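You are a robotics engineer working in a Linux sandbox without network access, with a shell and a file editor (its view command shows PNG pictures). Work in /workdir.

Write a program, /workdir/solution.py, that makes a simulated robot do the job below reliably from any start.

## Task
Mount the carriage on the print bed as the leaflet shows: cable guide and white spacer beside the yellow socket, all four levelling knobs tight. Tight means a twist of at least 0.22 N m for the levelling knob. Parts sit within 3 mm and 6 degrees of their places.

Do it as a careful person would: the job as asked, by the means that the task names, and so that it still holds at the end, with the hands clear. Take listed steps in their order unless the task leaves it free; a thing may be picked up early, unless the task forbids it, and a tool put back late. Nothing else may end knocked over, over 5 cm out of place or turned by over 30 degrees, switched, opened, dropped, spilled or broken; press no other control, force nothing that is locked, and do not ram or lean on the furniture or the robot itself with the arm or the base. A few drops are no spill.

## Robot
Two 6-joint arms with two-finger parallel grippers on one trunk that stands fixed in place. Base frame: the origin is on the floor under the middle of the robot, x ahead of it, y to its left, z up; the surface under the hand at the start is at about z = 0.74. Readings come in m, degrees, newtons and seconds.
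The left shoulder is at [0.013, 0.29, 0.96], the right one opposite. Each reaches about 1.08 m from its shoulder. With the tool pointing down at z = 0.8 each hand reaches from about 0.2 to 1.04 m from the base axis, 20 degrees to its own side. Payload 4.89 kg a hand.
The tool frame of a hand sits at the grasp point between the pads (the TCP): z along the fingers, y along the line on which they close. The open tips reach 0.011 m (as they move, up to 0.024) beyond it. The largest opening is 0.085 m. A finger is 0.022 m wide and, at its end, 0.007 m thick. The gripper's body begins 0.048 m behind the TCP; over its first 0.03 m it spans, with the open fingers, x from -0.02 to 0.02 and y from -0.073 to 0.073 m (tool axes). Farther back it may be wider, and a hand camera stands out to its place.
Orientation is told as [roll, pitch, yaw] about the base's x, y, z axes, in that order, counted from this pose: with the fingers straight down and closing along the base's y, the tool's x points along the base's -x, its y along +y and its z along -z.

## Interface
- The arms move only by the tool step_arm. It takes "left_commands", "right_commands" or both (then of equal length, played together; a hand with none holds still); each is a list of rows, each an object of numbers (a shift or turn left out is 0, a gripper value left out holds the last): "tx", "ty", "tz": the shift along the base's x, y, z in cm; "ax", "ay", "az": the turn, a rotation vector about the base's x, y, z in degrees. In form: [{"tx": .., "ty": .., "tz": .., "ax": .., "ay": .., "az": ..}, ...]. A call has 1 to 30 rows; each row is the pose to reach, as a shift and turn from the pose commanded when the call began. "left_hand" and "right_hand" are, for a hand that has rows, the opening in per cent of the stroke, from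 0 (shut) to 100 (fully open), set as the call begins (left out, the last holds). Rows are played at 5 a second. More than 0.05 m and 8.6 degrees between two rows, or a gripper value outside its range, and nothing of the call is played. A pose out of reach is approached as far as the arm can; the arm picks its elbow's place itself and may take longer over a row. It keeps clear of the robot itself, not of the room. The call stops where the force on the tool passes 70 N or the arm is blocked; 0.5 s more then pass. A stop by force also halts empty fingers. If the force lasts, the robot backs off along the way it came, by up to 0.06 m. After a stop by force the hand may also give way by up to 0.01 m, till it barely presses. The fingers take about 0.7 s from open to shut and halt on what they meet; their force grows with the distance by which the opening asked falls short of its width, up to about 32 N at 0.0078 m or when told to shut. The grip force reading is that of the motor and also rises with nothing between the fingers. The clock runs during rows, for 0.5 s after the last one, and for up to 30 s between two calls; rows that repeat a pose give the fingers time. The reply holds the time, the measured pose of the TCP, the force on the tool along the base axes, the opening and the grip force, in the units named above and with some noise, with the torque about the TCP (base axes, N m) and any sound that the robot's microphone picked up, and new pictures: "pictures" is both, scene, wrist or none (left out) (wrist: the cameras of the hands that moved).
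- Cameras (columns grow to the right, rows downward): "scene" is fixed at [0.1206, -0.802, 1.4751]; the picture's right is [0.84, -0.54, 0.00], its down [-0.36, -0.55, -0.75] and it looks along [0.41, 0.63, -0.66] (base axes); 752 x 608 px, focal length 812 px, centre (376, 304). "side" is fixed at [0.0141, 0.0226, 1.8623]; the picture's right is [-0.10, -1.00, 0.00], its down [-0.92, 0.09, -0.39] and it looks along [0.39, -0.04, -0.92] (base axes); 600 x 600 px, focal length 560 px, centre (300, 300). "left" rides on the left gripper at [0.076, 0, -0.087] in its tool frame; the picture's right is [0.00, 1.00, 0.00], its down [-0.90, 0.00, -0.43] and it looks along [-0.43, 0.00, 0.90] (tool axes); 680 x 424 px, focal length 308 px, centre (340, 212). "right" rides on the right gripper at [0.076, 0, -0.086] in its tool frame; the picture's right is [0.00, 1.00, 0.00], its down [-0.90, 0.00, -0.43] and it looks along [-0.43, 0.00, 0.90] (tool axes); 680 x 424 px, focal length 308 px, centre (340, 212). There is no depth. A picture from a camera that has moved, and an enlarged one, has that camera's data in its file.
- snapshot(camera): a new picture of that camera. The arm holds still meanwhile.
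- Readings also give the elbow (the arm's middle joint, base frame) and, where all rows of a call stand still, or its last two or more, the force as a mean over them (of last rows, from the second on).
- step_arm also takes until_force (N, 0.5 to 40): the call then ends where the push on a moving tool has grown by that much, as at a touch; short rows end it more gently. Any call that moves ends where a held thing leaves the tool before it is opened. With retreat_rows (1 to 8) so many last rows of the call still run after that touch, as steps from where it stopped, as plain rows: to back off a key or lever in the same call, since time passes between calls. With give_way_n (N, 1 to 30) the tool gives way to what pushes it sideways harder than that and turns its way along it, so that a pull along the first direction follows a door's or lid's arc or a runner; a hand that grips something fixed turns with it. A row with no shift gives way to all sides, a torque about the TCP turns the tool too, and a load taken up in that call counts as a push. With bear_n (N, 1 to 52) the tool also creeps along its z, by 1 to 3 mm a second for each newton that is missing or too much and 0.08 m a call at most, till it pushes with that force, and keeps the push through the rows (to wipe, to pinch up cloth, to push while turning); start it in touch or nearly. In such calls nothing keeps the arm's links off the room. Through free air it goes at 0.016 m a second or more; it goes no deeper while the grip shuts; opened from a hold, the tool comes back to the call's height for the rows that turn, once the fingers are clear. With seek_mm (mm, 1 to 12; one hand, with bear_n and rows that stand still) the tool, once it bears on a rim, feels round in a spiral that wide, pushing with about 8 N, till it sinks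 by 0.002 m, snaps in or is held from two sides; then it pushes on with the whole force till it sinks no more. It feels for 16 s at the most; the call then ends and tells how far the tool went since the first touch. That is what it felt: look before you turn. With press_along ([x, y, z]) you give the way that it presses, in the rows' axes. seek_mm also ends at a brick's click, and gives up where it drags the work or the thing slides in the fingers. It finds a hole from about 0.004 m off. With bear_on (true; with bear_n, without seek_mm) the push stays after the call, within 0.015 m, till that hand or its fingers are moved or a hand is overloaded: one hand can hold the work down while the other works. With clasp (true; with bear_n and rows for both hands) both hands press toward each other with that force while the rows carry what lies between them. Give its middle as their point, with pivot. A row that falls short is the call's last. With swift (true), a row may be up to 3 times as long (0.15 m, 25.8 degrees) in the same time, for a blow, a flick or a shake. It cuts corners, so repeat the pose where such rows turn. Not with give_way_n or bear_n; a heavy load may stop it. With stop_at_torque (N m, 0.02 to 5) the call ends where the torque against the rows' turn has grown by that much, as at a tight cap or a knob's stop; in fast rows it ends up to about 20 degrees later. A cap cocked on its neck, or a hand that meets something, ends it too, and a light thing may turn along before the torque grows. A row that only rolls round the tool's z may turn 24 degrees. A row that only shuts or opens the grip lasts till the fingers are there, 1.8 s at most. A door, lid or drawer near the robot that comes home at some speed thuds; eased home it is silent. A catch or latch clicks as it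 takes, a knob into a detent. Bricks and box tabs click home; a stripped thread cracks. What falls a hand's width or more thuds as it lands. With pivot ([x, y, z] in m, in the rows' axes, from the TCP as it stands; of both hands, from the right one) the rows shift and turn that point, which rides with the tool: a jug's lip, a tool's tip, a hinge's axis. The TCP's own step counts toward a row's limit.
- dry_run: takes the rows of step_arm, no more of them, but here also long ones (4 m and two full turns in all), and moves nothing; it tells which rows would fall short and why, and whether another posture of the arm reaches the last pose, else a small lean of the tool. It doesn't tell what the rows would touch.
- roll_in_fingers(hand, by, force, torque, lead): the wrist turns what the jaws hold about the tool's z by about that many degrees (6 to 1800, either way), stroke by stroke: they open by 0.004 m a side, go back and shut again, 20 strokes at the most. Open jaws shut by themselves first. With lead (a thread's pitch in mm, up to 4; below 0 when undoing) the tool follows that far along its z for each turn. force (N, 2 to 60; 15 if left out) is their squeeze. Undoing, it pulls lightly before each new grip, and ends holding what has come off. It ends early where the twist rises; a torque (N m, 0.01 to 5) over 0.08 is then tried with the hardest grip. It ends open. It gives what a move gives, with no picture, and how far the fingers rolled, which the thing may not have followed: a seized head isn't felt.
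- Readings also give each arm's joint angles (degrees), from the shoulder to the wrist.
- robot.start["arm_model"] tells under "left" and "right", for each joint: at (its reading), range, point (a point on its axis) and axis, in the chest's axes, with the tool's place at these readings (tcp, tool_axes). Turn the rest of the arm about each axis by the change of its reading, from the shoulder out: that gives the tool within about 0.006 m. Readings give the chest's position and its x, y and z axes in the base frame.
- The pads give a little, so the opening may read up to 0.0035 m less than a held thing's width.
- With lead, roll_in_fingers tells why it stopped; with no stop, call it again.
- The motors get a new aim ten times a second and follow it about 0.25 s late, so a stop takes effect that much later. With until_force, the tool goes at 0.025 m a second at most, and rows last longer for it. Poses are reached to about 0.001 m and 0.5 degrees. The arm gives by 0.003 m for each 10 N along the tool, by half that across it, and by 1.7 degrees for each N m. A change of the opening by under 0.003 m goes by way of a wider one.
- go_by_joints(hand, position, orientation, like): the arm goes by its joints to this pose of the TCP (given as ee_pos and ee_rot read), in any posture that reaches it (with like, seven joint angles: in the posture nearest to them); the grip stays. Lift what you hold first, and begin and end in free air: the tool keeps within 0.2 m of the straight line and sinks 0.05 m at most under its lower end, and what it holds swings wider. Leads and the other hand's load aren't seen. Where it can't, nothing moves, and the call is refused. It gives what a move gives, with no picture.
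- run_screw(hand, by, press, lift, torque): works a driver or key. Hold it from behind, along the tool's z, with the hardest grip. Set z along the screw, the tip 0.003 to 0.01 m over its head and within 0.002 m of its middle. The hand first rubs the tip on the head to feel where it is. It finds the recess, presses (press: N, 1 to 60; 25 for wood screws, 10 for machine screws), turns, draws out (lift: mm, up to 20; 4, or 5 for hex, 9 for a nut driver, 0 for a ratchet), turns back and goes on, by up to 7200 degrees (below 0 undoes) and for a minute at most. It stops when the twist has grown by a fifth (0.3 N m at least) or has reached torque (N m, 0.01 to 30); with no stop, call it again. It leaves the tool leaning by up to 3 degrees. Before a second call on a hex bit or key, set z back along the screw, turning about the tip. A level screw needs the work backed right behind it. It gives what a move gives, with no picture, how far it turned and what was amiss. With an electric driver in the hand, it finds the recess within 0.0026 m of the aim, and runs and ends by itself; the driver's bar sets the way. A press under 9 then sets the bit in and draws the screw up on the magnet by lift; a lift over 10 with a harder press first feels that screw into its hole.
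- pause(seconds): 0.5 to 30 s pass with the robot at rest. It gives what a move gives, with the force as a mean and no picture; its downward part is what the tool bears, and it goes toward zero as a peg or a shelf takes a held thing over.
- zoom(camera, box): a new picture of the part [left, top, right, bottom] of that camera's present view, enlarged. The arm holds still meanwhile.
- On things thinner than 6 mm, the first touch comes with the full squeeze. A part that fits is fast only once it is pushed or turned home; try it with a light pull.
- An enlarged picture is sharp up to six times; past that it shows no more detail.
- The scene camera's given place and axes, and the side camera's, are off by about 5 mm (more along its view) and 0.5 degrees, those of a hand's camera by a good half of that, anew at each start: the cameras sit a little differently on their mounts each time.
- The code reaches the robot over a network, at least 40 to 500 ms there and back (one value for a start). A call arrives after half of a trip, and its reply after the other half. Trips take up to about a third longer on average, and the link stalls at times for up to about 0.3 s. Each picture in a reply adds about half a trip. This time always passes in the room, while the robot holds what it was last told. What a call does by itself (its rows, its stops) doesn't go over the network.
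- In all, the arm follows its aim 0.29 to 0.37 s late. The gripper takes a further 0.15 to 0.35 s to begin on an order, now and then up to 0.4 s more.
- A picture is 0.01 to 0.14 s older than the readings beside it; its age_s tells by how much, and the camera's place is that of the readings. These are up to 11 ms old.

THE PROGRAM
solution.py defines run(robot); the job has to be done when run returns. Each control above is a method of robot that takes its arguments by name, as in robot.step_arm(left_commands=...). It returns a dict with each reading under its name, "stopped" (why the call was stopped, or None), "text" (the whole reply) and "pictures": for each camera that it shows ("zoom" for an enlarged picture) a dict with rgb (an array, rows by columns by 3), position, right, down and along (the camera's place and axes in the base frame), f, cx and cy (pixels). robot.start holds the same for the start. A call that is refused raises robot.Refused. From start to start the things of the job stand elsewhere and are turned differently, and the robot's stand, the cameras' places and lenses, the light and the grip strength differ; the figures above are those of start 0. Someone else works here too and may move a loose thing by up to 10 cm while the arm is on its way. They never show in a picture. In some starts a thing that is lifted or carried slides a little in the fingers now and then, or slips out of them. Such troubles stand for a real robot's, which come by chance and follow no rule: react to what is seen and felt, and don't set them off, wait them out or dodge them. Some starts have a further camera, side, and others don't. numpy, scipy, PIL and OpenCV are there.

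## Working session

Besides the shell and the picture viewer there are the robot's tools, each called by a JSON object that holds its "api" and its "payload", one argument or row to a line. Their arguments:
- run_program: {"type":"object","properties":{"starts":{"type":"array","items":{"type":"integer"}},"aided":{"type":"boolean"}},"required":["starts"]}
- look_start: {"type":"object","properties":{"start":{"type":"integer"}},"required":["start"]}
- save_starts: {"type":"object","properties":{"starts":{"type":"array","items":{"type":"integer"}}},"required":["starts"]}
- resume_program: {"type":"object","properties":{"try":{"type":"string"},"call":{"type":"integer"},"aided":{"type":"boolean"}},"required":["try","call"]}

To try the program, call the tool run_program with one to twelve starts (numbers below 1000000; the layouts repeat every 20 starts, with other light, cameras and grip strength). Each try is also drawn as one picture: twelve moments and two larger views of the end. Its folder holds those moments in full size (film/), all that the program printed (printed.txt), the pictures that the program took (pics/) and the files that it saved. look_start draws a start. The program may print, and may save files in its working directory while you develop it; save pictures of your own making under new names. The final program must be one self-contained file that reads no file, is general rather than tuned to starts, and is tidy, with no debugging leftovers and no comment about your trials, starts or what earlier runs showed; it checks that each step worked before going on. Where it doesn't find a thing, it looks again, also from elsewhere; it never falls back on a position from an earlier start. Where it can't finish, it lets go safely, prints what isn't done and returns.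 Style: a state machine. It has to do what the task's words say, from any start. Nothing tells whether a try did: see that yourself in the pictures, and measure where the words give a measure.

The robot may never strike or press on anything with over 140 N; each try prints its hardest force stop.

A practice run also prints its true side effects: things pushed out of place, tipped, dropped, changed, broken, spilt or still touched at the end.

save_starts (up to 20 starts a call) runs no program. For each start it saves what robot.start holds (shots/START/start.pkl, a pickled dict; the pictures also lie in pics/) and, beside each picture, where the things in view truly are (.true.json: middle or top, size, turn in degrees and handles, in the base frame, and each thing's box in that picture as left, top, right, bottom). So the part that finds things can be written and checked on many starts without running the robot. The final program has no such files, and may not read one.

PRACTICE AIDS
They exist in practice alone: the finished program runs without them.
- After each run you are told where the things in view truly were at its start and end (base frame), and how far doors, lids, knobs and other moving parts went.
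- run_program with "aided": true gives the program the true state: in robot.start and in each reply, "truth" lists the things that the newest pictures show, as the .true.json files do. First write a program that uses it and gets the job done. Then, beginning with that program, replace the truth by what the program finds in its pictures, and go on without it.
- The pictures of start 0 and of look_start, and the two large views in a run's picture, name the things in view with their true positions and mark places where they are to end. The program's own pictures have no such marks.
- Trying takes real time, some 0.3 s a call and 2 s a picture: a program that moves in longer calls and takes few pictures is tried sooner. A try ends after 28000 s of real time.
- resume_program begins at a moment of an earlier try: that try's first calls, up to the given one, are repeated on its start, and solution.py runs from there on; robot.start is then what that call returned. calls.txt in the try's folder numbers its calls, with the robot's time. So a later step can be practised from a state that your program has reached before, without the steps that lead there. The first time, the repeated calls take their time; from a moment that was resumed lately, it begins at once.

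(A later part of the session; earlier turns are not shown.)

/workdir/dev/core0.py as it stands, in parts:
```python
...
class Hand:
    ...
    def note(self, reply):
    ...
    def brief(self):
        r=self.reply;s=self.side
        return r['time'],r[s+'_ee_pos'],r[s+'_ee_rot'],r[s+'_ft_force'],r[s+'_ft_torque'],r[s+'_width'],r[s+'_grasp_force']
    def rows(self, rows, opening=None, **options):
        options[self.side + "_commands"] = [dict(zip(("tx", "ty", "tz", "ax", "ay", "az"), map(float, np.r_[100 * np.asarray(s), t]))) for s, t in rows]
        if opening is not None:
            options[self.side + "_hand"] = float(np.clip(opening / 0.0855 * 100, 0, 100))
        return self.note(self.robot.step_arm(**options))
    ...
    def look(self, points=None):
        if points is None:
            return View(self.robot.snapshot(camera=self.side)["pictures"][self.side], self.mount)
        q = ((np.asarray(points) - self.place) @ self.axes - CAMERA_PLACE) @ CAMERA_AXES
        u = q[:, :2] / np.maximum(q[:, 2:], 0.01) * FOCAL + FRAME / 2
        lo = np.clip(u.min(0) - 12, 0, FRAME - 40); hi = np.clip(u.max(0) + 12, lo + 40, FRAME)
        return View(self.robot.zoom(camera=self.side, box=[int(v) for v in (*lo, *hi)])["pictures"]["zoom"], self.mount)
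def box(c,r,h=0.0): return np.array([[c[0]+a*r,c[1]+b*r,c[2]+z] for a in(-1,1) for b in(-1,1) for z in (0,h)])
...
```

```bash
cd /workdir; diff dev/core0.py solution.py; cat runs/007_start0/printed.txt | tail -120
```

```text
148a149,206
> np.set_printoptions(precision=4,suppress=True,linewidth=200)
> def run(robot):
>     L=Hand(robot,'left'); R=Hand(robot,'right'); st=robot.start
>     t=T(st,'heated print bed')[0]; bed=np.array([*t['centre'][:2],0.748,t['yaw']])
>     L.go([0.36,bed[1]+0.42,1.15])
>     bed=calib_run(R,bed,1)
>     R.go([bed[0],bed[1],0.85],0,rest=2)
>     for k in range(16):
>         R.shift([0.0003*(0 if k<3 else 1 if k<10 else -1),0,0],rest=0); print(R.brief()[1:3],R.reply['right_joint angles'])
>     for k in range(8):
>         R.shift([0,0,-0.002],rest=0); print(R.brief()[1:3],R.reply['right_joint angles'])
>     def stud(k): return bed[:3]+turn(bed[3])@np.array([(-0.08,0.08,0),(0.08,0.08,0),(0.08,-0.08,0),(-0.08,-0.08,0)][k])
>     def pick(h,c,foot,yaw,w,tip):
>         h.go([c[0],c[1],0.88],yaw,opening=w+0.012,rest=2); h.look(box([c[0],c[1],foot],0.05))
>         h.go([c[0],c[1],0.80],yaw,rest=2); h.look(box([c[0],c[1],foot],0.025,0.018))
>         h.go([c[0],c[1],foot+tip+reach(w)],yaw,step=0.005,until_force=5); print('down',h.brief())
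>         h.grip(0); print('shut',h.brief())
>         p=h.place.copy()
>         h.shift([0,0,0.06]); print('up',h.brief())
>         return p
>     def put(h,hole,top,yaw,seat,w,r=0.02):
>         nonlocal bed
>         # hole: the hole's foot relative to the TCP in tool axes
>         A=turn(yaw)@TOOL_DOWN
>         aim=top+[0,0,0.012]-A@hole
>         h.go(aim+[0,0,0.02],yaw); h.go(aim,yaw,rest=2); print('over',aim,h.brief())
>         v=h.look(); p,n,e=fit_bed(v,bed); print('bed',(p-bed)*[1e3,1e3,1,1],n,e)
>         v=h.look(box(top+[0,0,0.012],r,0.018)); print('cam tcp',v.told_place-v.told_axes@np.linalg.inv(CAMERA_AXES)@CAMERA_PLACE)
>         h.go(aim,yaw,rest=2); print('again',h.brief())
>         h.go(aim-[0,0,0.010],yaw); print('near',(h.place+A@hole-top)*1e3)
>         h.shift([0,0,seat-top[2]-0.002-0.002],step=0.003,until_force=6); print('in',h.brief(),'foot',(h.place+A@hole)[2]-seat)
>     # guide
>     t=T(st,'cable guide')[0]; c=np.array(t['centre']); foot=t['foot_top_z'][0]; G=turn(t['yaw'])
>     hole=np.array([c[0],c[1],foot])+G@[0,-0.0115,0]
>     p=pick(R,hole+G@[0,0.024,0],foot,wrap(t['yaw']+90),0.024,0.007)
>     put(R,R.axes.T@(hole-p),stud(0)+[0,0,0.0352],wrap(bed[3]+90),bed[2],0.024,0.035)
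>     R.grip(0.029); print('open',R.brief()); R.shift([0,0,0.05],step=0.02); R.look(box(stud(0),0.04))
>     parts=T(st,'short spacer')+T(st,'tall spacer')
>     for k,t in enumerate(parts):
>         c=np.array(t['centre']); c[2]=foot=t['foot_top_z'][0]
>         p=pick(R,c,foot,0,0.016,0.004)
>         put(R,R.axes.T@(c-p),stud(k)+[0,0,0.0352],wrap(bed[3]+90),bed[2]+(0.003 if k==0 else 0),0.016)
>         R.grip(0.024); print('open',R.brief()); R.shift([0,0,0.05],step=0.02); R.look(box(stud(k),0.03))
>     R.go([bed[0],bed[1],0.95],0); v=R.look(); p,n,e=fit_bed(v,bed); print('bed',(p-bed)*[1e3,1e3,1,1],n,e)
>     R.go([0.35,bed[1]-0.45,1.05])
>     L.go([bed[0],bed[1]+0.15,1.0])
>     bed=calib_run(L,bed,-1)
>     t=T(st,'bed carriage')[0]; c=np.array(t['centre']); c[2]=foot=t['foot_top_z'][0]
>     p=pick(L,c,foot,wrap(t['yaw']+90),0.02,0.007); L.look(); L.go([bed[0]-0.05,bed[1],0.86],wrap(bed[3]+90)); L.look()
>     put(L,L.axes.T@(c-p),bed[:3]+[0,0,0.0352],wrap(bed[3]+90),bed[2]+0.018,0.018,0.09)
>     L.look()
>     L.grip(0.03); print('open',L.brief()); L.shift([0,0,0.10],step=0.02); L.look()
>     L.go([0.36,bed[1]+0.42,1.15],0)
>     R.go([bed[0],bed[1],0.95],0); v=R.look(); p,n,e=fit_bed(v,bed); print('bed',(p-bed)*[1e3,1e3,1,1],n,e); bed=p
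>     t=T(st,'levelling knob')[3]; c=np.array(t['centre']); c[2]=foot=t['foot_top_z'][0]
>     p=pick(R,c,foot,0,0.04,0.003)
>     put(R,R.axes.T@(c-p),stud(2)+[0,0,0.0352],0,bed[2]+0.022,0.04,0.03)
>     R.look(box(stud(2)+[0,0,0.02],0.03,0.02))
calib [416.9323  76.2254 748.1627] -89.43685204839824 [-2.4425 -1.4511 -9.3508] [-0.0619 -0.1132  0.129 ] 0.10780170249093679 [210, 207, 194, 218, 140, 217, 123]
([0.4166, 0.0764, 0.8491], [0.1, 0.1, 0.0]) [41.6, 27.0, 0.0, 102.2, 129.1, 89.9, 41.6]
([0.4166, 0.0764, 0.8491], [0.1, 0.1, 0.0]) [41.6, 27.0, 0.0, 102.2, 129.1, 89.9, 41.6]
([0.4166, 0.0764, 0.8491], [0.1, 0.1, 0.0]) [41.6, 27.0, 0.0, 102.2, 129.1, 89.9, 41.6]
([0.4166, 0.0764, 0.8491], [0.1, 0.1, 0.0]) [41.6, 27.0, 0.0, 102.2, 129.1, 89.9, 41.6]
([0.4171, 0.0776, 0.8491], [0.0, 0.1, 0.0]) [41.6, 27.1, 0.0, 102.0, 129.0, 89.9, 41.6]
([0.4172, 0.0776, 0.8491], [0.1, 0.1, 0.0]) [41.6, 27.1, 0.0, 102.0, 129.1, 89.9, 41.6]
([0.4179, 0.077, 0.8491], [0.1, 0.1, 0.0]) [41.5, 27.1, 0.0, 102.0, 129.1, 89.9, 41.5]
([0.4179, 0.077, 0.8491], [0.1, 0.1, 0.0]) [41.6, 27.1, 0.0, 102.0, 129.1, 89.9, 41.5]
([0.4179, 0.077, 0.8491], [0.1, 0.1, 0.0]) [41.6, 27.1, 0.0, 102.0, 129.1, 89.9, 41.5]
([0.4179, 0.077, 0.8491], [0.1, 0.1, 0.0]) [41.6, 27.1, 0.0, 102.0, 129.1, 89.9, 41.5]
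([0.4179, 0.077, 0.8491], [0.1, 0.1, 0.0]) [41.6, 27.1, 0.0, 102.0, 129.1, 89.9, 41.5]
([0.4179, 0.077, 0.8491], [0.1, 0.1, 0.0]) [41.6, 27.1, 0.0, 102.0, 129.1, 89.9, 41.5]
([0.4179, 0.077, 0.8491], [0.1, 0.1, 0.0]) [41.6, 27.1, 0.0, 102.0, 129.1, 89.9, 41.5]
([0.4171, 0.0776, 0.8491], [0.1, 0.1, 0.0]) [41.6, 27.1, 0.0, 102.0, 129.1, 89.9, 41.6]
([0.417, 0.0776, 0.8491], [0.1, 0.1, 0.0]) [41.6, 27.1, 0.0, 102.0, 129.1, 89.9, 41.6]
([0.417, 0.0776, 0.8491], [0.1, 0.1, 0.0]) [41.6, 27.1, 0.0, 102.0, 129.1, 89.9, 41.6]
([0.4166, 0.0765, 0.8479], [0.1, 0.1, 0.0]) [41.6, 27.0, 0.0, 102.3, 129.3, 89.9, 41.6]
([0.4172, 0.0774, 0.8462], [0.0, 0.1, 0.0]) [41.7, 27.3, 0.0, 102.2, 129.5, 89.9, 41.6]
([0.4167, 0.0769, 0.8434], [0.1, 0.1, 0.0]) [41.6, 27.5, 0.0, 102.4, 129.9, 89.9, 41.6]
([0.4166, 0.0769, 0.8418], [0.1, 0.1, 0.0]) [41.6, 27.6, 0.0, 102.5, 130.1, 89.9, 41.6]
([0.4168, 0.077, 0.8397], [0.1, 0.1, 0.0]) [41.6, 27.8, 0.0, 102.6, 130.4, 89.9, 41.6]
([0.4168, 0.077, 0.8375], [0.1, 0.1, 0.0]) [41.6, 28.0, 0.0, 102.7, 130.7, 89.9, 41.6]
([0.4167, 0.0769, 0.8353], [0.0, 0.1, 0.0]) [41.6, 28.2, 0.0, 102.8, 130.9, 89.9, 41.6]
([0.4166, 0.0768, 0.8331], [0.0, 0.1, 0.0]) [41.6, 28.4, 0.0, 102.8, 131.2, 89.9, 41.6]
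down (60.4, [0.4992, -0.3444, 0.7749], [-0.2, 0.0, -7.0], [0.0, -0.3, 0.0], [0.0, 0.03, 0.0], 0.0356, 0.1)
shut (61.9, [0.4992, -0.3444, 0.7749], [-0.2, 0.0, -7.0], [0.2, 0.5, 0.1], [0.02, 0.01, 0.03], 0.0242, 31.7)
up (63.2, [0.4986, -0.3445, 0.8343], [-0.2, 0.0, -7.1], [-0.1, 0.7, -0.9], [-0.04, -0.01, -0.02], 0.0242, 31.5)
over [0.5199 0.1573 0.8263] (68.0, [0.52, 0.157, 0.8269], [0.2, 0.0, 0.7], [-1.0, 0.4, -0.3], [0.01, -0.01, -0.02], 0.0242, 31.7)
bed [-0.0844  0.2422  0.     -0.0291] 90 0.08459022566271
cam tcp [0.52   0.1572 0.8263]
again (69.7, [0.5198, 0.1569, 0.826], [-0.4, 0.0, 0.3], [-0.8, 0.8, -0.4], [0.02, -0.02, 0.01], 0.0242, 31.5)
near [-0.8202 -0.3724  2.437 ]
in (74.5, [0.5197, 0.1576, 0.7779], [0.0, 0.0, 0.7], [3.0, -0.1, 3.5], [-0.03, -0.02, 0.04], 0.0242, 31.5) foot -0.0011630097275098228
open (76.7, [0.5197, 0.1575, 0.7779], [0.1, 0.1, 0.7], [0.2, 0.7, 0.0], [0.01, 0.01, 0.02], 0.0288, 0.1)
   >> ["stopped in row 7 (right hand): the force on the tool changed by as much as was asked; the commanded pose now lies on the row's line, as far along as the tool got"]
down (86.2, [0.4355, -0.3687, 0.7754], [0.1, 0.3, -0.2], [0.1, -0.2, -0.3], [-0.05, 0.01, 0.03], 0.0282, 0.1)
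shut (87.7, [0.4355, -0.3687, 0.7753], [0.1, 0.3, -0.2], [-0.5, -0.8, -0.3], [0.0, -0.01, -0.03], 0.0148, 31.7)
up (89.0, [0.4359, -0.369, 0.835], [0.1, 0.3, -0.2], [0.3, -0.8, -0.1], [-0.01, 0.0, -0.02], 0.0148, 31.6)
over [0.4955 0.1574 0.8267] (94.1, [0.4958, 0.1571, 0.8273], [0.0, 0.1, 0.8], [0.1, 0.0, 0.0], [-0.01, 0.0, 0.01], 0.0148, 32.1)
bed [ 0.242   0.391   0.     -0.0027] 102 0.1020981453100438
cam tcp [0.4958 0.1575 0.8267]
again (95.8, [0.4961, 0.1579, 0.8261], [0.0, 0.1, 0.8], [-0.7, 0.3, -0.3], [-0.05, -0.07, 0.01], 0.0148, 31.3)
near [-1.3738 -0.1541  2.3409]
in (100.6, [0.4949, 0.1573, 0.781], [0.0, 0.1, 0.3], [0.4, 0.7, 1.1], [0.0, 0.01, 0.02], 0.0148, 32.0) foot -0.0014590929531044239
open (102.3, [0.4948, 0.1573, 0.781], [-0.3, -0.3, 0.3], [0.3, -0.1, 0.2], [0.04, -0.03, 0.01], 0.024, 0.1)
   >> ["stopped in row 7 (right hand): the force on the tool changed by as much as was asked; the commanded pose now lies on the row's line, as far along as the tool got"]
down (110.8, [0.536, -0.1663, 0.7755], [0.1, 0.1, -0.2], [0.3, 0.6, 0.3], [0.01, -0.02, -0.04], 0.028, 0.0)
shut (112.3, [0.5361, -0.1659, 0.7763], [0.2, 0.0, -0.2], [0.9, 1.0, 1.7], [0.06, -0.02, 0.01], 0.0157, 31.4)
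up (113.6, [0.5346, -0.1657, 0.8345], [0.1, 0.0, -0.3], [0.3, -0.2, -0.1], [0.04, 0.02, -0.01], 0.0157, 31.9)
over [ 0.4988 -0.0018  0.8277] (116.8, [0.499, -0.0019, 0.8274], [0.2, -0.1, 0.7], [-0.3, 0.1, -0.2], [0.01, -0.01, -0.01], 0.0157, 31.8)
bed [-0.4601  0.1416  0.      0.04  ] 90 0.13139818939421832
cam tcp [ 0.499  -0.0016  0.8268]
again (118.5, [0.4991, -0.0025, 0.8274], [-0.1, 0.1, 0.3], [0.4, -0.5, -0.5], [-0.02, -0.01, 0.0], 0.0157, 32.1)
near [0.0025 0.6116 2.8393]
   >> ["stopped in row 4 (right hand): the force on the tool changed by as much as was asked; the commanded pose now lies on the row's line, as far along as the tool got"]
in (121.0, [0.4998, -0.0017, 0.8147], [-0.2, 0.1, 0.3], [-0.2, -0.8, 0.1], [0.01, 0.02, -0.02], 0.0157, 32.0) foot 0.03423926541098843
open (122.3, [0.4998, -0.0016, 0.8147], [-0.2, 0.1, 0.8], [-1.5, -0.2, 0.8], [0.0, 0.03, 0.0], 0.0238, 0.1)
down (130.7, [0.4832, -0.2781, 0.772], [-0.2, 0.5, -0.2], [-0.5, 0.6, 0.8], [0.01, -0.02, 0.01], 0.0276, 0.0)
shut (132.0, [0.4832, -0.2781, 0.772], [-0.2, 0.5, -0.2], [0.2, -0.5, 0.5], [0.01, -0.02, 0.0], 0.0161, 31.3)
up (133.3, [0.4835, -0.2772, 0.8328], [-0.2, 0.1, -0.2], [-0.3, 0.1, 0.4], [-0.02, -0.03, -0.01], 0.0161, 32.3)
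over [ 0.3379 -0.0048  0.8234] (137.2, [0.3382, -0.0057, 0.8238], [0.2, 0.0, 0.8], [-0.1, -0.9, -0.3], [0.0, 0.0, 0.02], 0.0161, 31.6)
bed [ 0.0346 -0.5646  0.      0.0386] 116 0.10753026822469064
cam tcp [ 0.3385 -0.0057  0.8229]
again (138.9, [0.338, -0.0049, 0.8227], [-0.4, -0.1, 0.4], [1.0, -1.0, -0.5], [0.02, -0.02, 0.01], 0.0161, 32.0)
near [0.3241 0.4526 2.3375]
   >> ["stopped in row 4 (right hand): the force on the tool changed by as much as was asked; the commanded pose now lies on the row's line, as far along as the tool got"]
in (141.4, [0.3385, -0.0045, 0.8103], [0.3, 0.0, 0.4], [0.8, 0.2, -0.5], [0.02, -0.02, 0.0], 0.0161, 31.9) foot 0.03413749651526421
open (142.7, [0.3377, -0.0041, 0.8104], [0.3, 0.0, 0.4], [0.1, 0.7, 1.1], [-0.01, -0.01, 0.01], 0.0241, 0.0)
   >> ["stopped in row 7 (right hand): the force on the tool changed by as much as was asked; the commanded pose now lies on the row's line, as far along as the tool got"]
down (151.6, [0.3635, -0.3675, 0.7757], [0.1, 0.0, 0.1], [0.0, 0.1, 0.6], [0.0, -0.04, 0.02], 0.0277, 0.0)
shut (152.9, [0.3637, -0.3675, 0.7762], [0.2, 0.0, 0.1], [-0.7, 0.3, 2.0], [-0.03, 0.02, 0.01], 0.0157, 31.4)
up (154.2, [0.3635, -0.3675, 0.8348], [0.2, 0.0, 0.1], [-0.2, -0.9, -0.2], [-0.01, -0.03, 0.0], 0.0157, 31.4)
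over [0.3359 0.155  0.8276] (159.3, [0.3364, 0.1552, 0.8285], [0.1, 0.1, 0.4], [-0.8, -0.8, 0.5], [0.01, 0.05, -0.02], 0.0157, 32.2)
bed [-0.1035  0.183   0.      0.0389] 134 0.11097522181458905
cam tcp [0.3366 0.1552 0.8278]
again (161.0, [0.3363, 0.1551, 0.8268], [-0.2, -0.3, 0.9], [-1.1, -0.1, -0.6], [-0.01, 0.01, -0.01], 0.0157, 31.8)
near [-0.8528 -0.2452  1.8357]
   >> ["stopped in row 3 (right hand): the force on the tool changed by as much as was asked; the commanded pose now lies on the row's line, as far along as the tool got"]
in (163.4, [0.3356, 0.1557, 0.8151], [0.1, 0.1, 0.4], [-0.1, 0.0, 0.1], [-0.03, -0.04, -0.04], 0.0157, 31.9) foot 0.034735739006148125
open (164.7, [0.3356, 0.1557, 0.8151], [0.1, 0.1, 0.4], [-0.4, -0.1, 0.2], [-0.03, 0.01, 0.0], 0.0242, 0.0)
bed [ 0.1783 -0.0961  0.     -0.0207] 162 0.13511951251038493
calib [416.9835  75.9757 747.5497] -89.44410926178791 [-1.088  -2.4639  3.3742] [ 0.2931 -0.0889  0.1812] 0.08042439883906312 [203, 192, 180, 194, 113, 188, 101]
down (202.2, [0.4393, 0.3645, 0.7754], [0.0, 0.2, -2.8], [0.0, 0.1, 0.1], [0.01, 0.0, -0.02], 0.032, 0.0)
shut (203.6, [0.4393, 0.3645, 0.7754], [0.0, 0.1, -2.8], [-0.4, -0.3, 0.5], [0.07, -0.28, -0.06], 0.02, 31.5)
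up (204.9, [0.4393, 0.3647, 0.835], [0.0, 0.2, -2.8], [-0.1, 0.1, -2.4], [0.01, 0.03, 0.02], 0.02, 31.8)
over [0.4173 0.0754 0.8261] (210.4, [0.4165, 0.0753, 0.8269], [0.1, 0.3, 0.9], [-0.2, 0.0, -2.7], [0.01, 0.05, 0.02], 0.02, 31.7)
bed [12.9306  0.0874  0.      0.0062] 50 0.10936026764341733
cam tcp [0.4162 0.0753 0.8264]
again (212.1, [0.4179, 0.0757, 0.8262], [-0.1, -0.1, 0.4], [0.3, -0.4, -2.5], [0.01, -0.05, -0.01], 0.02, 32.2)
near [-0.8402  0.1777  1.9518]
   >> ["stopped in row 9 (left hand): the force on the tool changed by as much as was asked; the commanded pose now lies on the row's line, as far along as the tool got"]
in (215.9, [0.4168, 0.0753, 0.7963], [-0.1, 0.1, 0.6], [0.0, 0.1, -3.2], [0.0, 0.01, -0.01], 0.02, 32.5) foot -0.0006481749881311893
open (217.4, [0.4169, 0.0752, 0.7964], [-0.1, 0.1, 0.6], [0.0, -0.7, 0.1], [0.0, -0.03, 0.03], 0.0295, 0.0)
bed [-0.1267  0.4599  0.      0.0145] 119 0.1295702092663774
down (233.6, [0.4288, -0.2606, 0.769], [0.0, 0.0, 0.0], [-0.6, 0.9, 0.1], [0.0, -0.02, 0.05], 0.0521, 0.0)
shut (235.5, [0.4288, -0.2606, 0.7692], [0.0, 0.0, 0.0], [0.3, -0.6, -0.1], [-0.04, -0.01, -0.05], 0.0397, 32.1)
up (236.9, [0.4289, -0.2606, 0.8288], [0.0, 0.0, -0.1], [0.1, 0.1, 0.0], [0.01, 0.01, -0.01], 0.0397, 31.7)
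over [ 0.3375 -0.004   0.8199] (240.5, [0.3369, -0.0035, 0.8205], [0.0, 0.0, 0.0], [0.0, -0.6, -0.8], [-0.02, 0.0, -0.01], 0.0397, 32.1)
bed [ 0.2593 -0.1204  0.      0.019 ] 121 0.10964047756670138
cam tcp [ 0.3373 -0.0037  0.82  ]
again (242.2, [0.3377, -0.0041, 0.8197], [0.0, 0.0, 0.0], [-0.9, -0.4, 0.7], [-0.02, -0.04, 0.0], 0.0397, 31.8)
near [-0.4564  0.4572  1.9503]
   >> ["stopped in row 6 (right hand): the force on the tool changed by as much as was asked; the commanded pose now lies on the row's line, as far along as the tool got"]
in (245.1, [0.3375, -0.005, 0.7991], [0.0, 0.0, -0.1], [0.7, 0.0, -0.2], [-0.02, 0.02, -0.02], 0.0397, 31.1) foot 0.004350335571135844
```

```bash
cd /workdir; cp solution.py dev/exp007.py; cat dev/core0.py > solution.py; cat >> solution.py <<'EOF'
np.set_printoptions(precision=4,suppress=True,linewidth=200)
def run(robot):
    R=Hand(robot,'right')
    print(R.brief())
    z=np.zeros(3)
    R.rows([(z,z)]*5,bear_n=5); print('bear',R.brief())
    for k in range(4):
        r=R.note(robot.roll_in_fingers(hand='right',by=720,force=15,torque=0.26,lead=0.8)); print(k,R.brief())
        print(r['text'])
        print({a:b for a,b in r.items() if a not in('text','pictures','truth') and not a.startswith(('left','chest'))})
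        v=R.look(box([0.3375,-0.004,0.769],0.03,0.02))
        print([t for t in robot.snapshot(camera='scene').get('truth',[]) if 'knob' in t['name'] or 'bed' in t['name']])
        if 'twist' in r['text'] or r['stopped']: break
EOF
tail -5 runs/007_start0/calls.txt
```

```text
178 240.8 s zoom
179 242.2 s step_arm
180 243.3 s step_arm
181 245.1 s step_arm
182 245.2 s zoom
```

{"api": "resume_program", "payload": {
  "try": "007_start0",
  "call": 182,
  "aided": true
}}

```text
start 0: the program ran to its end; ended at 427 s after 13 calls; force stops 0; side effects: none; picture: runs/008_start0/film.png
truly, at the start (base frame, m): heated print bed middle [0.417, 0.076, 0.761], turned -89.0 degrees; cable guide middle [0.487, -0.343, 0.751], turned -97.0 degrees; short spacer middle [0.436, -0.369, 0.751], turned -72.0 degrees; tall spacer middle [0.535, -0.167, 0.753], turned -80.0 degrees; tall spacer middle [0.483, -0.278, 0.753], turned -42.0 degrees; tall spacer middle [0.364, -0.367, 0.753], turned 87.0 degrees; bed carriage middle [0.439, 0.365, 0.755], turned -93.0 degrees; levelling knob middle [0.389, -0.159, 0.751], turned -21.0 degrees; levelling knob middle [0.341, -0.219, 0.751], turned -60.0 degrees; levelling knob middle [0.465, -0.188, 0.751], turned 70.0 degrees; levelling knob middle [0.429, -0.261, 0.751], turned -97.0 degrees; print bed leaflet middle [0.69, -0.039, 0.873], turned -94.0 degrees; print bed fittings tray middle [0.424, -0.265, 0.746], turned -97.0 degrees; print bed parts tray middle [0.439, 0.365, 0.746], turned -93.0 degrees
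truly, at the end (base frame, m): heated print bed middle [0.417, 0.076, 0.761], turned -90.0 degrees; cable guide middle [0.507, 0.157, 0.754], turned -90.0 degrees; short spacer middle [0.496, 0.157, 0.757], turned -68.0 degrees; tall spacer middle [0.497, -0.003, 0.756], turned -56.0 degrees; tall spacer middle [0.338, -0.005, 0.756], turned -41.0 degrees; tall spacer middle [0.289, 0.162, 0.747], turned 131.0 degrees; bed carriage middle [0.416, 0.075, 0.776], turned -90.0 degrees; levelling knob middle [0.389, -0.161, 0.751], turned -22.0 degrees; levelling knob middle [0.34, -0.22, 0.751], turned -61.0 degrees; levelling knob middle [0.465, -0.191, 0.751], turned 70.0 degrees; levelling knob middle [0.337, -0.005, 0.776], turned -150.0 degrees; print bed fittings tray middle [0.423, -0.267, 0.746], turned -97.0 degrees; print bed leaflet middle [0.69, -0.039, 0.873], turned -94.0 degrees; print bed parts tray middle [0.439, 0.365, 0.746], turned -93.0 degrees
rque: [0.0, -0.01, -0.01]
left_width: 0.0294
left_grasp_force: 0.0
left_joint angles: [-39.8, -29.4, 0.0, 110.3, 81.0, 89.9, -39.7]
left_elbow: [-0.0967, 0.2828, 1.3318]
right_ee_pos: [0.3378, -0.0045, 0.7959]
right_ee_rot: [-0.2, 0.7, 15.2]
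right_ft_force: [-0.1, -0.2, 0.3]
right_mean force: [-0.18, 0.05, 0.01]
right_ft_torque: [-0.04, -0.01, -0.04]
right_width: 0.0579
right_grasp_force: 0.0
right_joint angles: [40.6, 21.2, 0.0, 122.7, 143.2, 89.9, 25.4]
right_elbow: [0.1728, -0.3129, 1.3547]
chest position: [0.0002, -0.0001, 0.9601]
chest axes: [[1.0, 0.0, 0.0], [0.0, 1.0, 0.0], [0.0, 0.0, 1.0]]
fingers rolled: 28.0
strokes: 2
stopped: the twist at the wrist rose to the torque asked for
{'stopped': 'the twist at the wrist rose to the torque asked for', 'time': 426.7, 'right_ee_pos': [0.3378, -0.0045, 0.7959], 'right_ee_rot': [-0.2, 0.7, 15.2], 'right_ft_force': [-0.1, -0.2, 0.3], 'right_mean force': [-0.18, 0.05, 0.01], 'right_ft_torque': [-0.04, -0.01, -0.04], 'right_width': 0.0579, 'right_grasp_force': 0.0, 'right_joint angles': [40.6, 21.2, 0.0, 122.7, 143.2, 89.9, 25.4], 'right_elbow': [0.1728, -0.3129, 1.3547], 'fingers rolled': 28.0, 'strokes': 2}
[{'name': 'heated print bed', 'centre': [0.417, 0.076, 0.761], 'size': [0.22, 0.22, 0.043], 'yaw': -90.0, 'tilt': 0, 'foot_top_z': [0.74, 0.783]}, {'name': 'bed carriage', 'centre': [0.416, 0.075, 0.776], 'size': [0.186, 0.186, 0.022], 'yaw': -90.0, 'tilt': 0, 'foot_top_z': [0.765, 0.787]}, {'name': 'levelling knob', 'centre': [0.389, -0.161, 0.751], 'size': [0.04, 0.04, 0.015], 'yaw': -22.0, 'tilt': 0, 'foot_top_z': [0.744, 0.759]}, {'name': 'levelling knob', 'centre': [0.34, -0.22, 0.751], 'size': [0.04, 0.04, 0.015], 'yaw': -61.0, 'tilt': 0, 'foot_top_z': [0.744, 0.759]}, {'name': 'levelling knob', 'centre': [0.465, -0.191, 0.751], 'size': [0.04, 0.04, 0.015], 'yaw': 70.0, 'tilt': 0, 'foot_top_z': [0.744, 0.759]}, {'name': 'levelling knob', 'centre': [0.337, -0.005, 0.776], 'size': [0.04, 0.04, 0.015], 'yaw': -150.0, 'tilt': 0, 'foot_top_z': [0.769, 0.784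]}, {'name': 'print bed fittings tray', 'centre': [0.423, -0.267, 0.746], 'size': [0.25, 0.25, 0.012], 'yaw': -97.0, 'tilt': 0, 'foot_top_z': [0.74, 0.752]}, {'name': 'print bed leaflet', 'centre': [0.69, -0.039, 0.873], 'size': [0.42, 0.193, 0.265], 'yaw': -94.0, 'tilt': 0, 'foot_top_z': [0.74, 1.005]}, {'name': 'print bed parts tray', 'centre': [0.439, 0.365, 0.746], 'size': [0.25, 0.25, 0.012], 'yaw': -93.0, 'tilt': 0, 'foot_top_z': [0.74, 0.752]}]
```

```bash
cd /workdir; grep -vE "^(left_|chest|right_(elbow|joint|ee|ft|width|grasp|mean))" runs/008_start0/printed.txt | cut -c1-420; tail -14 runs/008_start0/calls.txt; ls runs/008_start0/pics
```

```text
   >> ['2.52 times; it has an f, cx and cy of its own']
(242.4, [0.3381, -0.0045, 0.798], [-0.1, 0.1, 0.2], [-0.1, -0.2, 0.4], [0.22, -0.05, 0.03], 0.0393, 30.6)
bear (244.2, [0.3381, -0.0045, 0.798], [-0.1, 0.1, 0.3], [-0.6, -1.3, 6.5], [0.16, -0.03, 0.01], 0.0393, 30.7)
   >> ['fingers rolled: 720.0', 'strokes: 6']
0 (299.1, [0.3384, -0.0045, 0.7973], [-0.5, 0.4, 0.9], [0.5, -1.1, -1.2], [0.03, -0.02, 0.0], 0.0579, 0.0)
time: 299.1
fingers rolled: 720.0
strokes: 6
{'stopped': None, 'time': 299.1, 'right_ee_pos': [0.3384, -0.0045, 0.7973], 'right_ee_rot': [-0.5, 0.4, 0.9], 'right_ft_force': [0.5, -1.1, -1.2], 'right_mean force': [0.07, -0.13, -0.03], 'right_ft_torque': [0.03, -0.02, 0.0], 'right_width': 0.0579, 'right_grasp_force': 0.0, 'right_joint angles': [40.7, 21.1, 0.0, 122.7, 143.1, 90.1, 39.8], 'right_elbow': [0.17, -0.3145, 1.3604], 'fingers rolled': 720.0, 'strokes': 
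[{'name': 'heated print bed', 'centre': [0.417, 0.076, 0.761], 'size': [0.22, 0.22, 0.043], 'yaw': -89.0, 'tilt': 0, 'foot_top_z': [0.74, 0.783]}, {'name': 'bed carriage', 'centre': [0.417, 0.075, 0.776], 'size': [0.186, 0.186, 0.022], 'yaw': -89.0, 'tilt': 0, 'foot_top_z': [0.765, 0.787]}, {'name': 'levelling knob', 'centre': [0.389, -0.161, 0.751], 'size': [0.04, 0.04, 0.015], 'yaw': -22.0, 'tilt': 0, 'foot_top_z':
   >> ['fingers rolled: 720.0', 'strokes: 6']
1 (355.3, [0.3379, -0.0047, 0.7969], [-0.8, 0.7, 0.9], [0.2, 0.0, -0.4], [0.01, 0.0, 0.01], 0.0588, 0.1)
time: 355.3
fingers rolled: 720.0
strokes: 6
{'stopped': None, 'time': 355.3, 'right_ee_pos': [0.3379, -0.0047, 0.7969], 'right_ee_rot': [-0.8, 0.7, 0.9], 'right_ft_force': [0.2, 0.0, -0.4], 'right_mean force': [-0.24, -0.19, -0.2], 'right_ft_torque': [0.01, 0.0, 0.01], 'right_width': 0.0588, 'right_grasp_force': 0.1, 'right_joint angles': [40.7, 21.2, 0.0, 122.4, 142.6, 90.1, 39.8], 'right_elbow': [0.1717, -0.3104, 1.3548], 'fingers rolled': 720.0, 'strokes': 
[{'name': 'heated print bed', 'centre': [0.417, 0.076, 0.761], 'size': [0.22, 0.22, 0.043], 'yaw': -89.0, 'tilt': 0, 'foot_top_z': [0.74, 0.783]}, {'name': 'bed carriage', 'centre': [0.417, 0.075, 0.776], 'size': [0.186, 0.186, 0.022], 'yaw': -89.0, 'tilt': 0, 'foot_top_z': [0.765, 0.787]}, {'name': 'levelling knob', 'centre': [0.389, -0.161, 0.751], 'size': [0.04, 0.04, 0.015], 'yaw': -22.0, 'tilt': 0, 'foot_top_z':
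   >> ['fingers rolled: 720.0', 'strokes: 6']
2 (411.5, [0.3379, -0.0045, 0.7958], [-0.6, 0.5, 0.8], [0.4, 0.3, -0.1], [0.05, 0.0, 0.01], 0.0579, 0.0)
time: 411.5
fingers rolled: 720.0
strokes: 6
{'stopped': None, 'time': 411.5, 'right_ee_pos': [0.3379, -0.0045, 0.7958], 'right_ee_rot': [-0.6, 0.5, 0.8], 'right_ft_force': [0.4, 0.3, -0.1], 'right_mean force': [-0.16, -0.54, -0.09], 'right_ft_torque': [0.05, 0.0, 0.01], 'right_width': 0.0579, 'right_grasp_force': 0.0, 'right_joint angles': [40.7, 21.3, 0.0, 122.7, 143.1, 90.1, 39.9], 'right_elbow': [0.1717, -0.3104, 1.3548], 'fingers rolled': 720.0, 'strokes':
[{'name': 'heated print bed', 'centre': [0.417, 0.076, 0.761], 'size': [0.22, 0.22, 0.043], 'yaw': -90.0, 'tilt': 0, 'foot_top_z': [0.74, 0.783]}, {'name': 'bed carriage', 'centre': [0.416, 0.075, 0.776], 'size': [0.186, 0.186, 0.022], 'yaw': -90.0, 'tilt': 0, 'foot_top_z': [0.765, 0.787]}, {'name': 'levelling knob', 'centre': [0.389, -0.161, 0.751], 'size': [0.04, 0.04, 0.015], 'yaw': -22.0, 'tilt': 0, 'foot_top_z':
   >> ['fingers rolled: 28.0', 'strokes: 2', 'stopped: the twist at the wrist rose to the torque asked for']
3 (426.7, [0.3378, -0.0045, 0.7959], [-0.2, 0.7, 15.2], [-0.1, -0.2, 0.3], [-0.04, -0.01, -0.04], 0.0579, 0.0)
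time: 426.7
fingers rolled: 28.0
strokes: 2
stopped: the twist at the wrist rose to the torque asked for
{'stopped': 'the twist at the wrist rose to the torque asked for', 'time': 426.7, 'right_ee_pos': [0.3378, -0.0045, 0.7959], 'right_ee_rot': [-0.2, 0.7, 15.2], 'right_ft_force': [-0.1, -0.2, 0.3], 'right_mean force': [-0.18, 0.05, 0.01], 'right_ft_torque': [-0.04, -0.01, -0.04], 'right_width': 0.0579, 'right_grasp_force': 0.0, 'right_joint angles': [40.6, 21.2, 0.0, 122.7, 143.2, 89.9, 25.4], 'right_elbow': [0.1728, 
[{'name': 'heated print bed', 'centre': [0.417, 0.076, 0.761], 'size': [0.22, 0.22, 0.043], 'yaw': -90.0, 'tilt': 0, 'foot_top_z': [0.74, 0.783]}, {'name': 'bed carriage', 'centre': [0.416, 0.075, 0.776], 'size': [0.186, 0.186, 0.022], 'yaw': -90.0, 'tilt': 0, 'foot_top_z': [0.765, 0.787]}, {'name': 'levelling knob', 'centre': [0.389, -0.161, 0.751], 'size': [0.04, 0.04, 0.015], 'yaw': -22.0, 'tilt': 0, 'foot_top_z':
182 242.4 s zoom
183 244.2 s step_arm
184 299.1 s roll_in_fingers
185 299.2 s zoom
186 299.3 s snapshot
187 355.3 s roll_in_fingers
188 355.4 s zoom
189 355.5 s snapshot
190 411.5 s roll_in_fingers
191 411.6 s zoom
192 411.7 s snapshot
193 426.7 s roll_in_fingers
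194 426.8 s zoom
195 426.9 s snapshot
214_zoom.json
214_zoom.png
218_zoom.json
218_zoom.png
219_scene.json
219_scene.png
222_zoom.json
222_zoom.png
223_scene.json
223_scene.png
226_zoom.json
226_zoom.png
227_scene.json
227_scene.png
229_zoom.json
229_zoom.png
230_scene.json
230_scene.png
```

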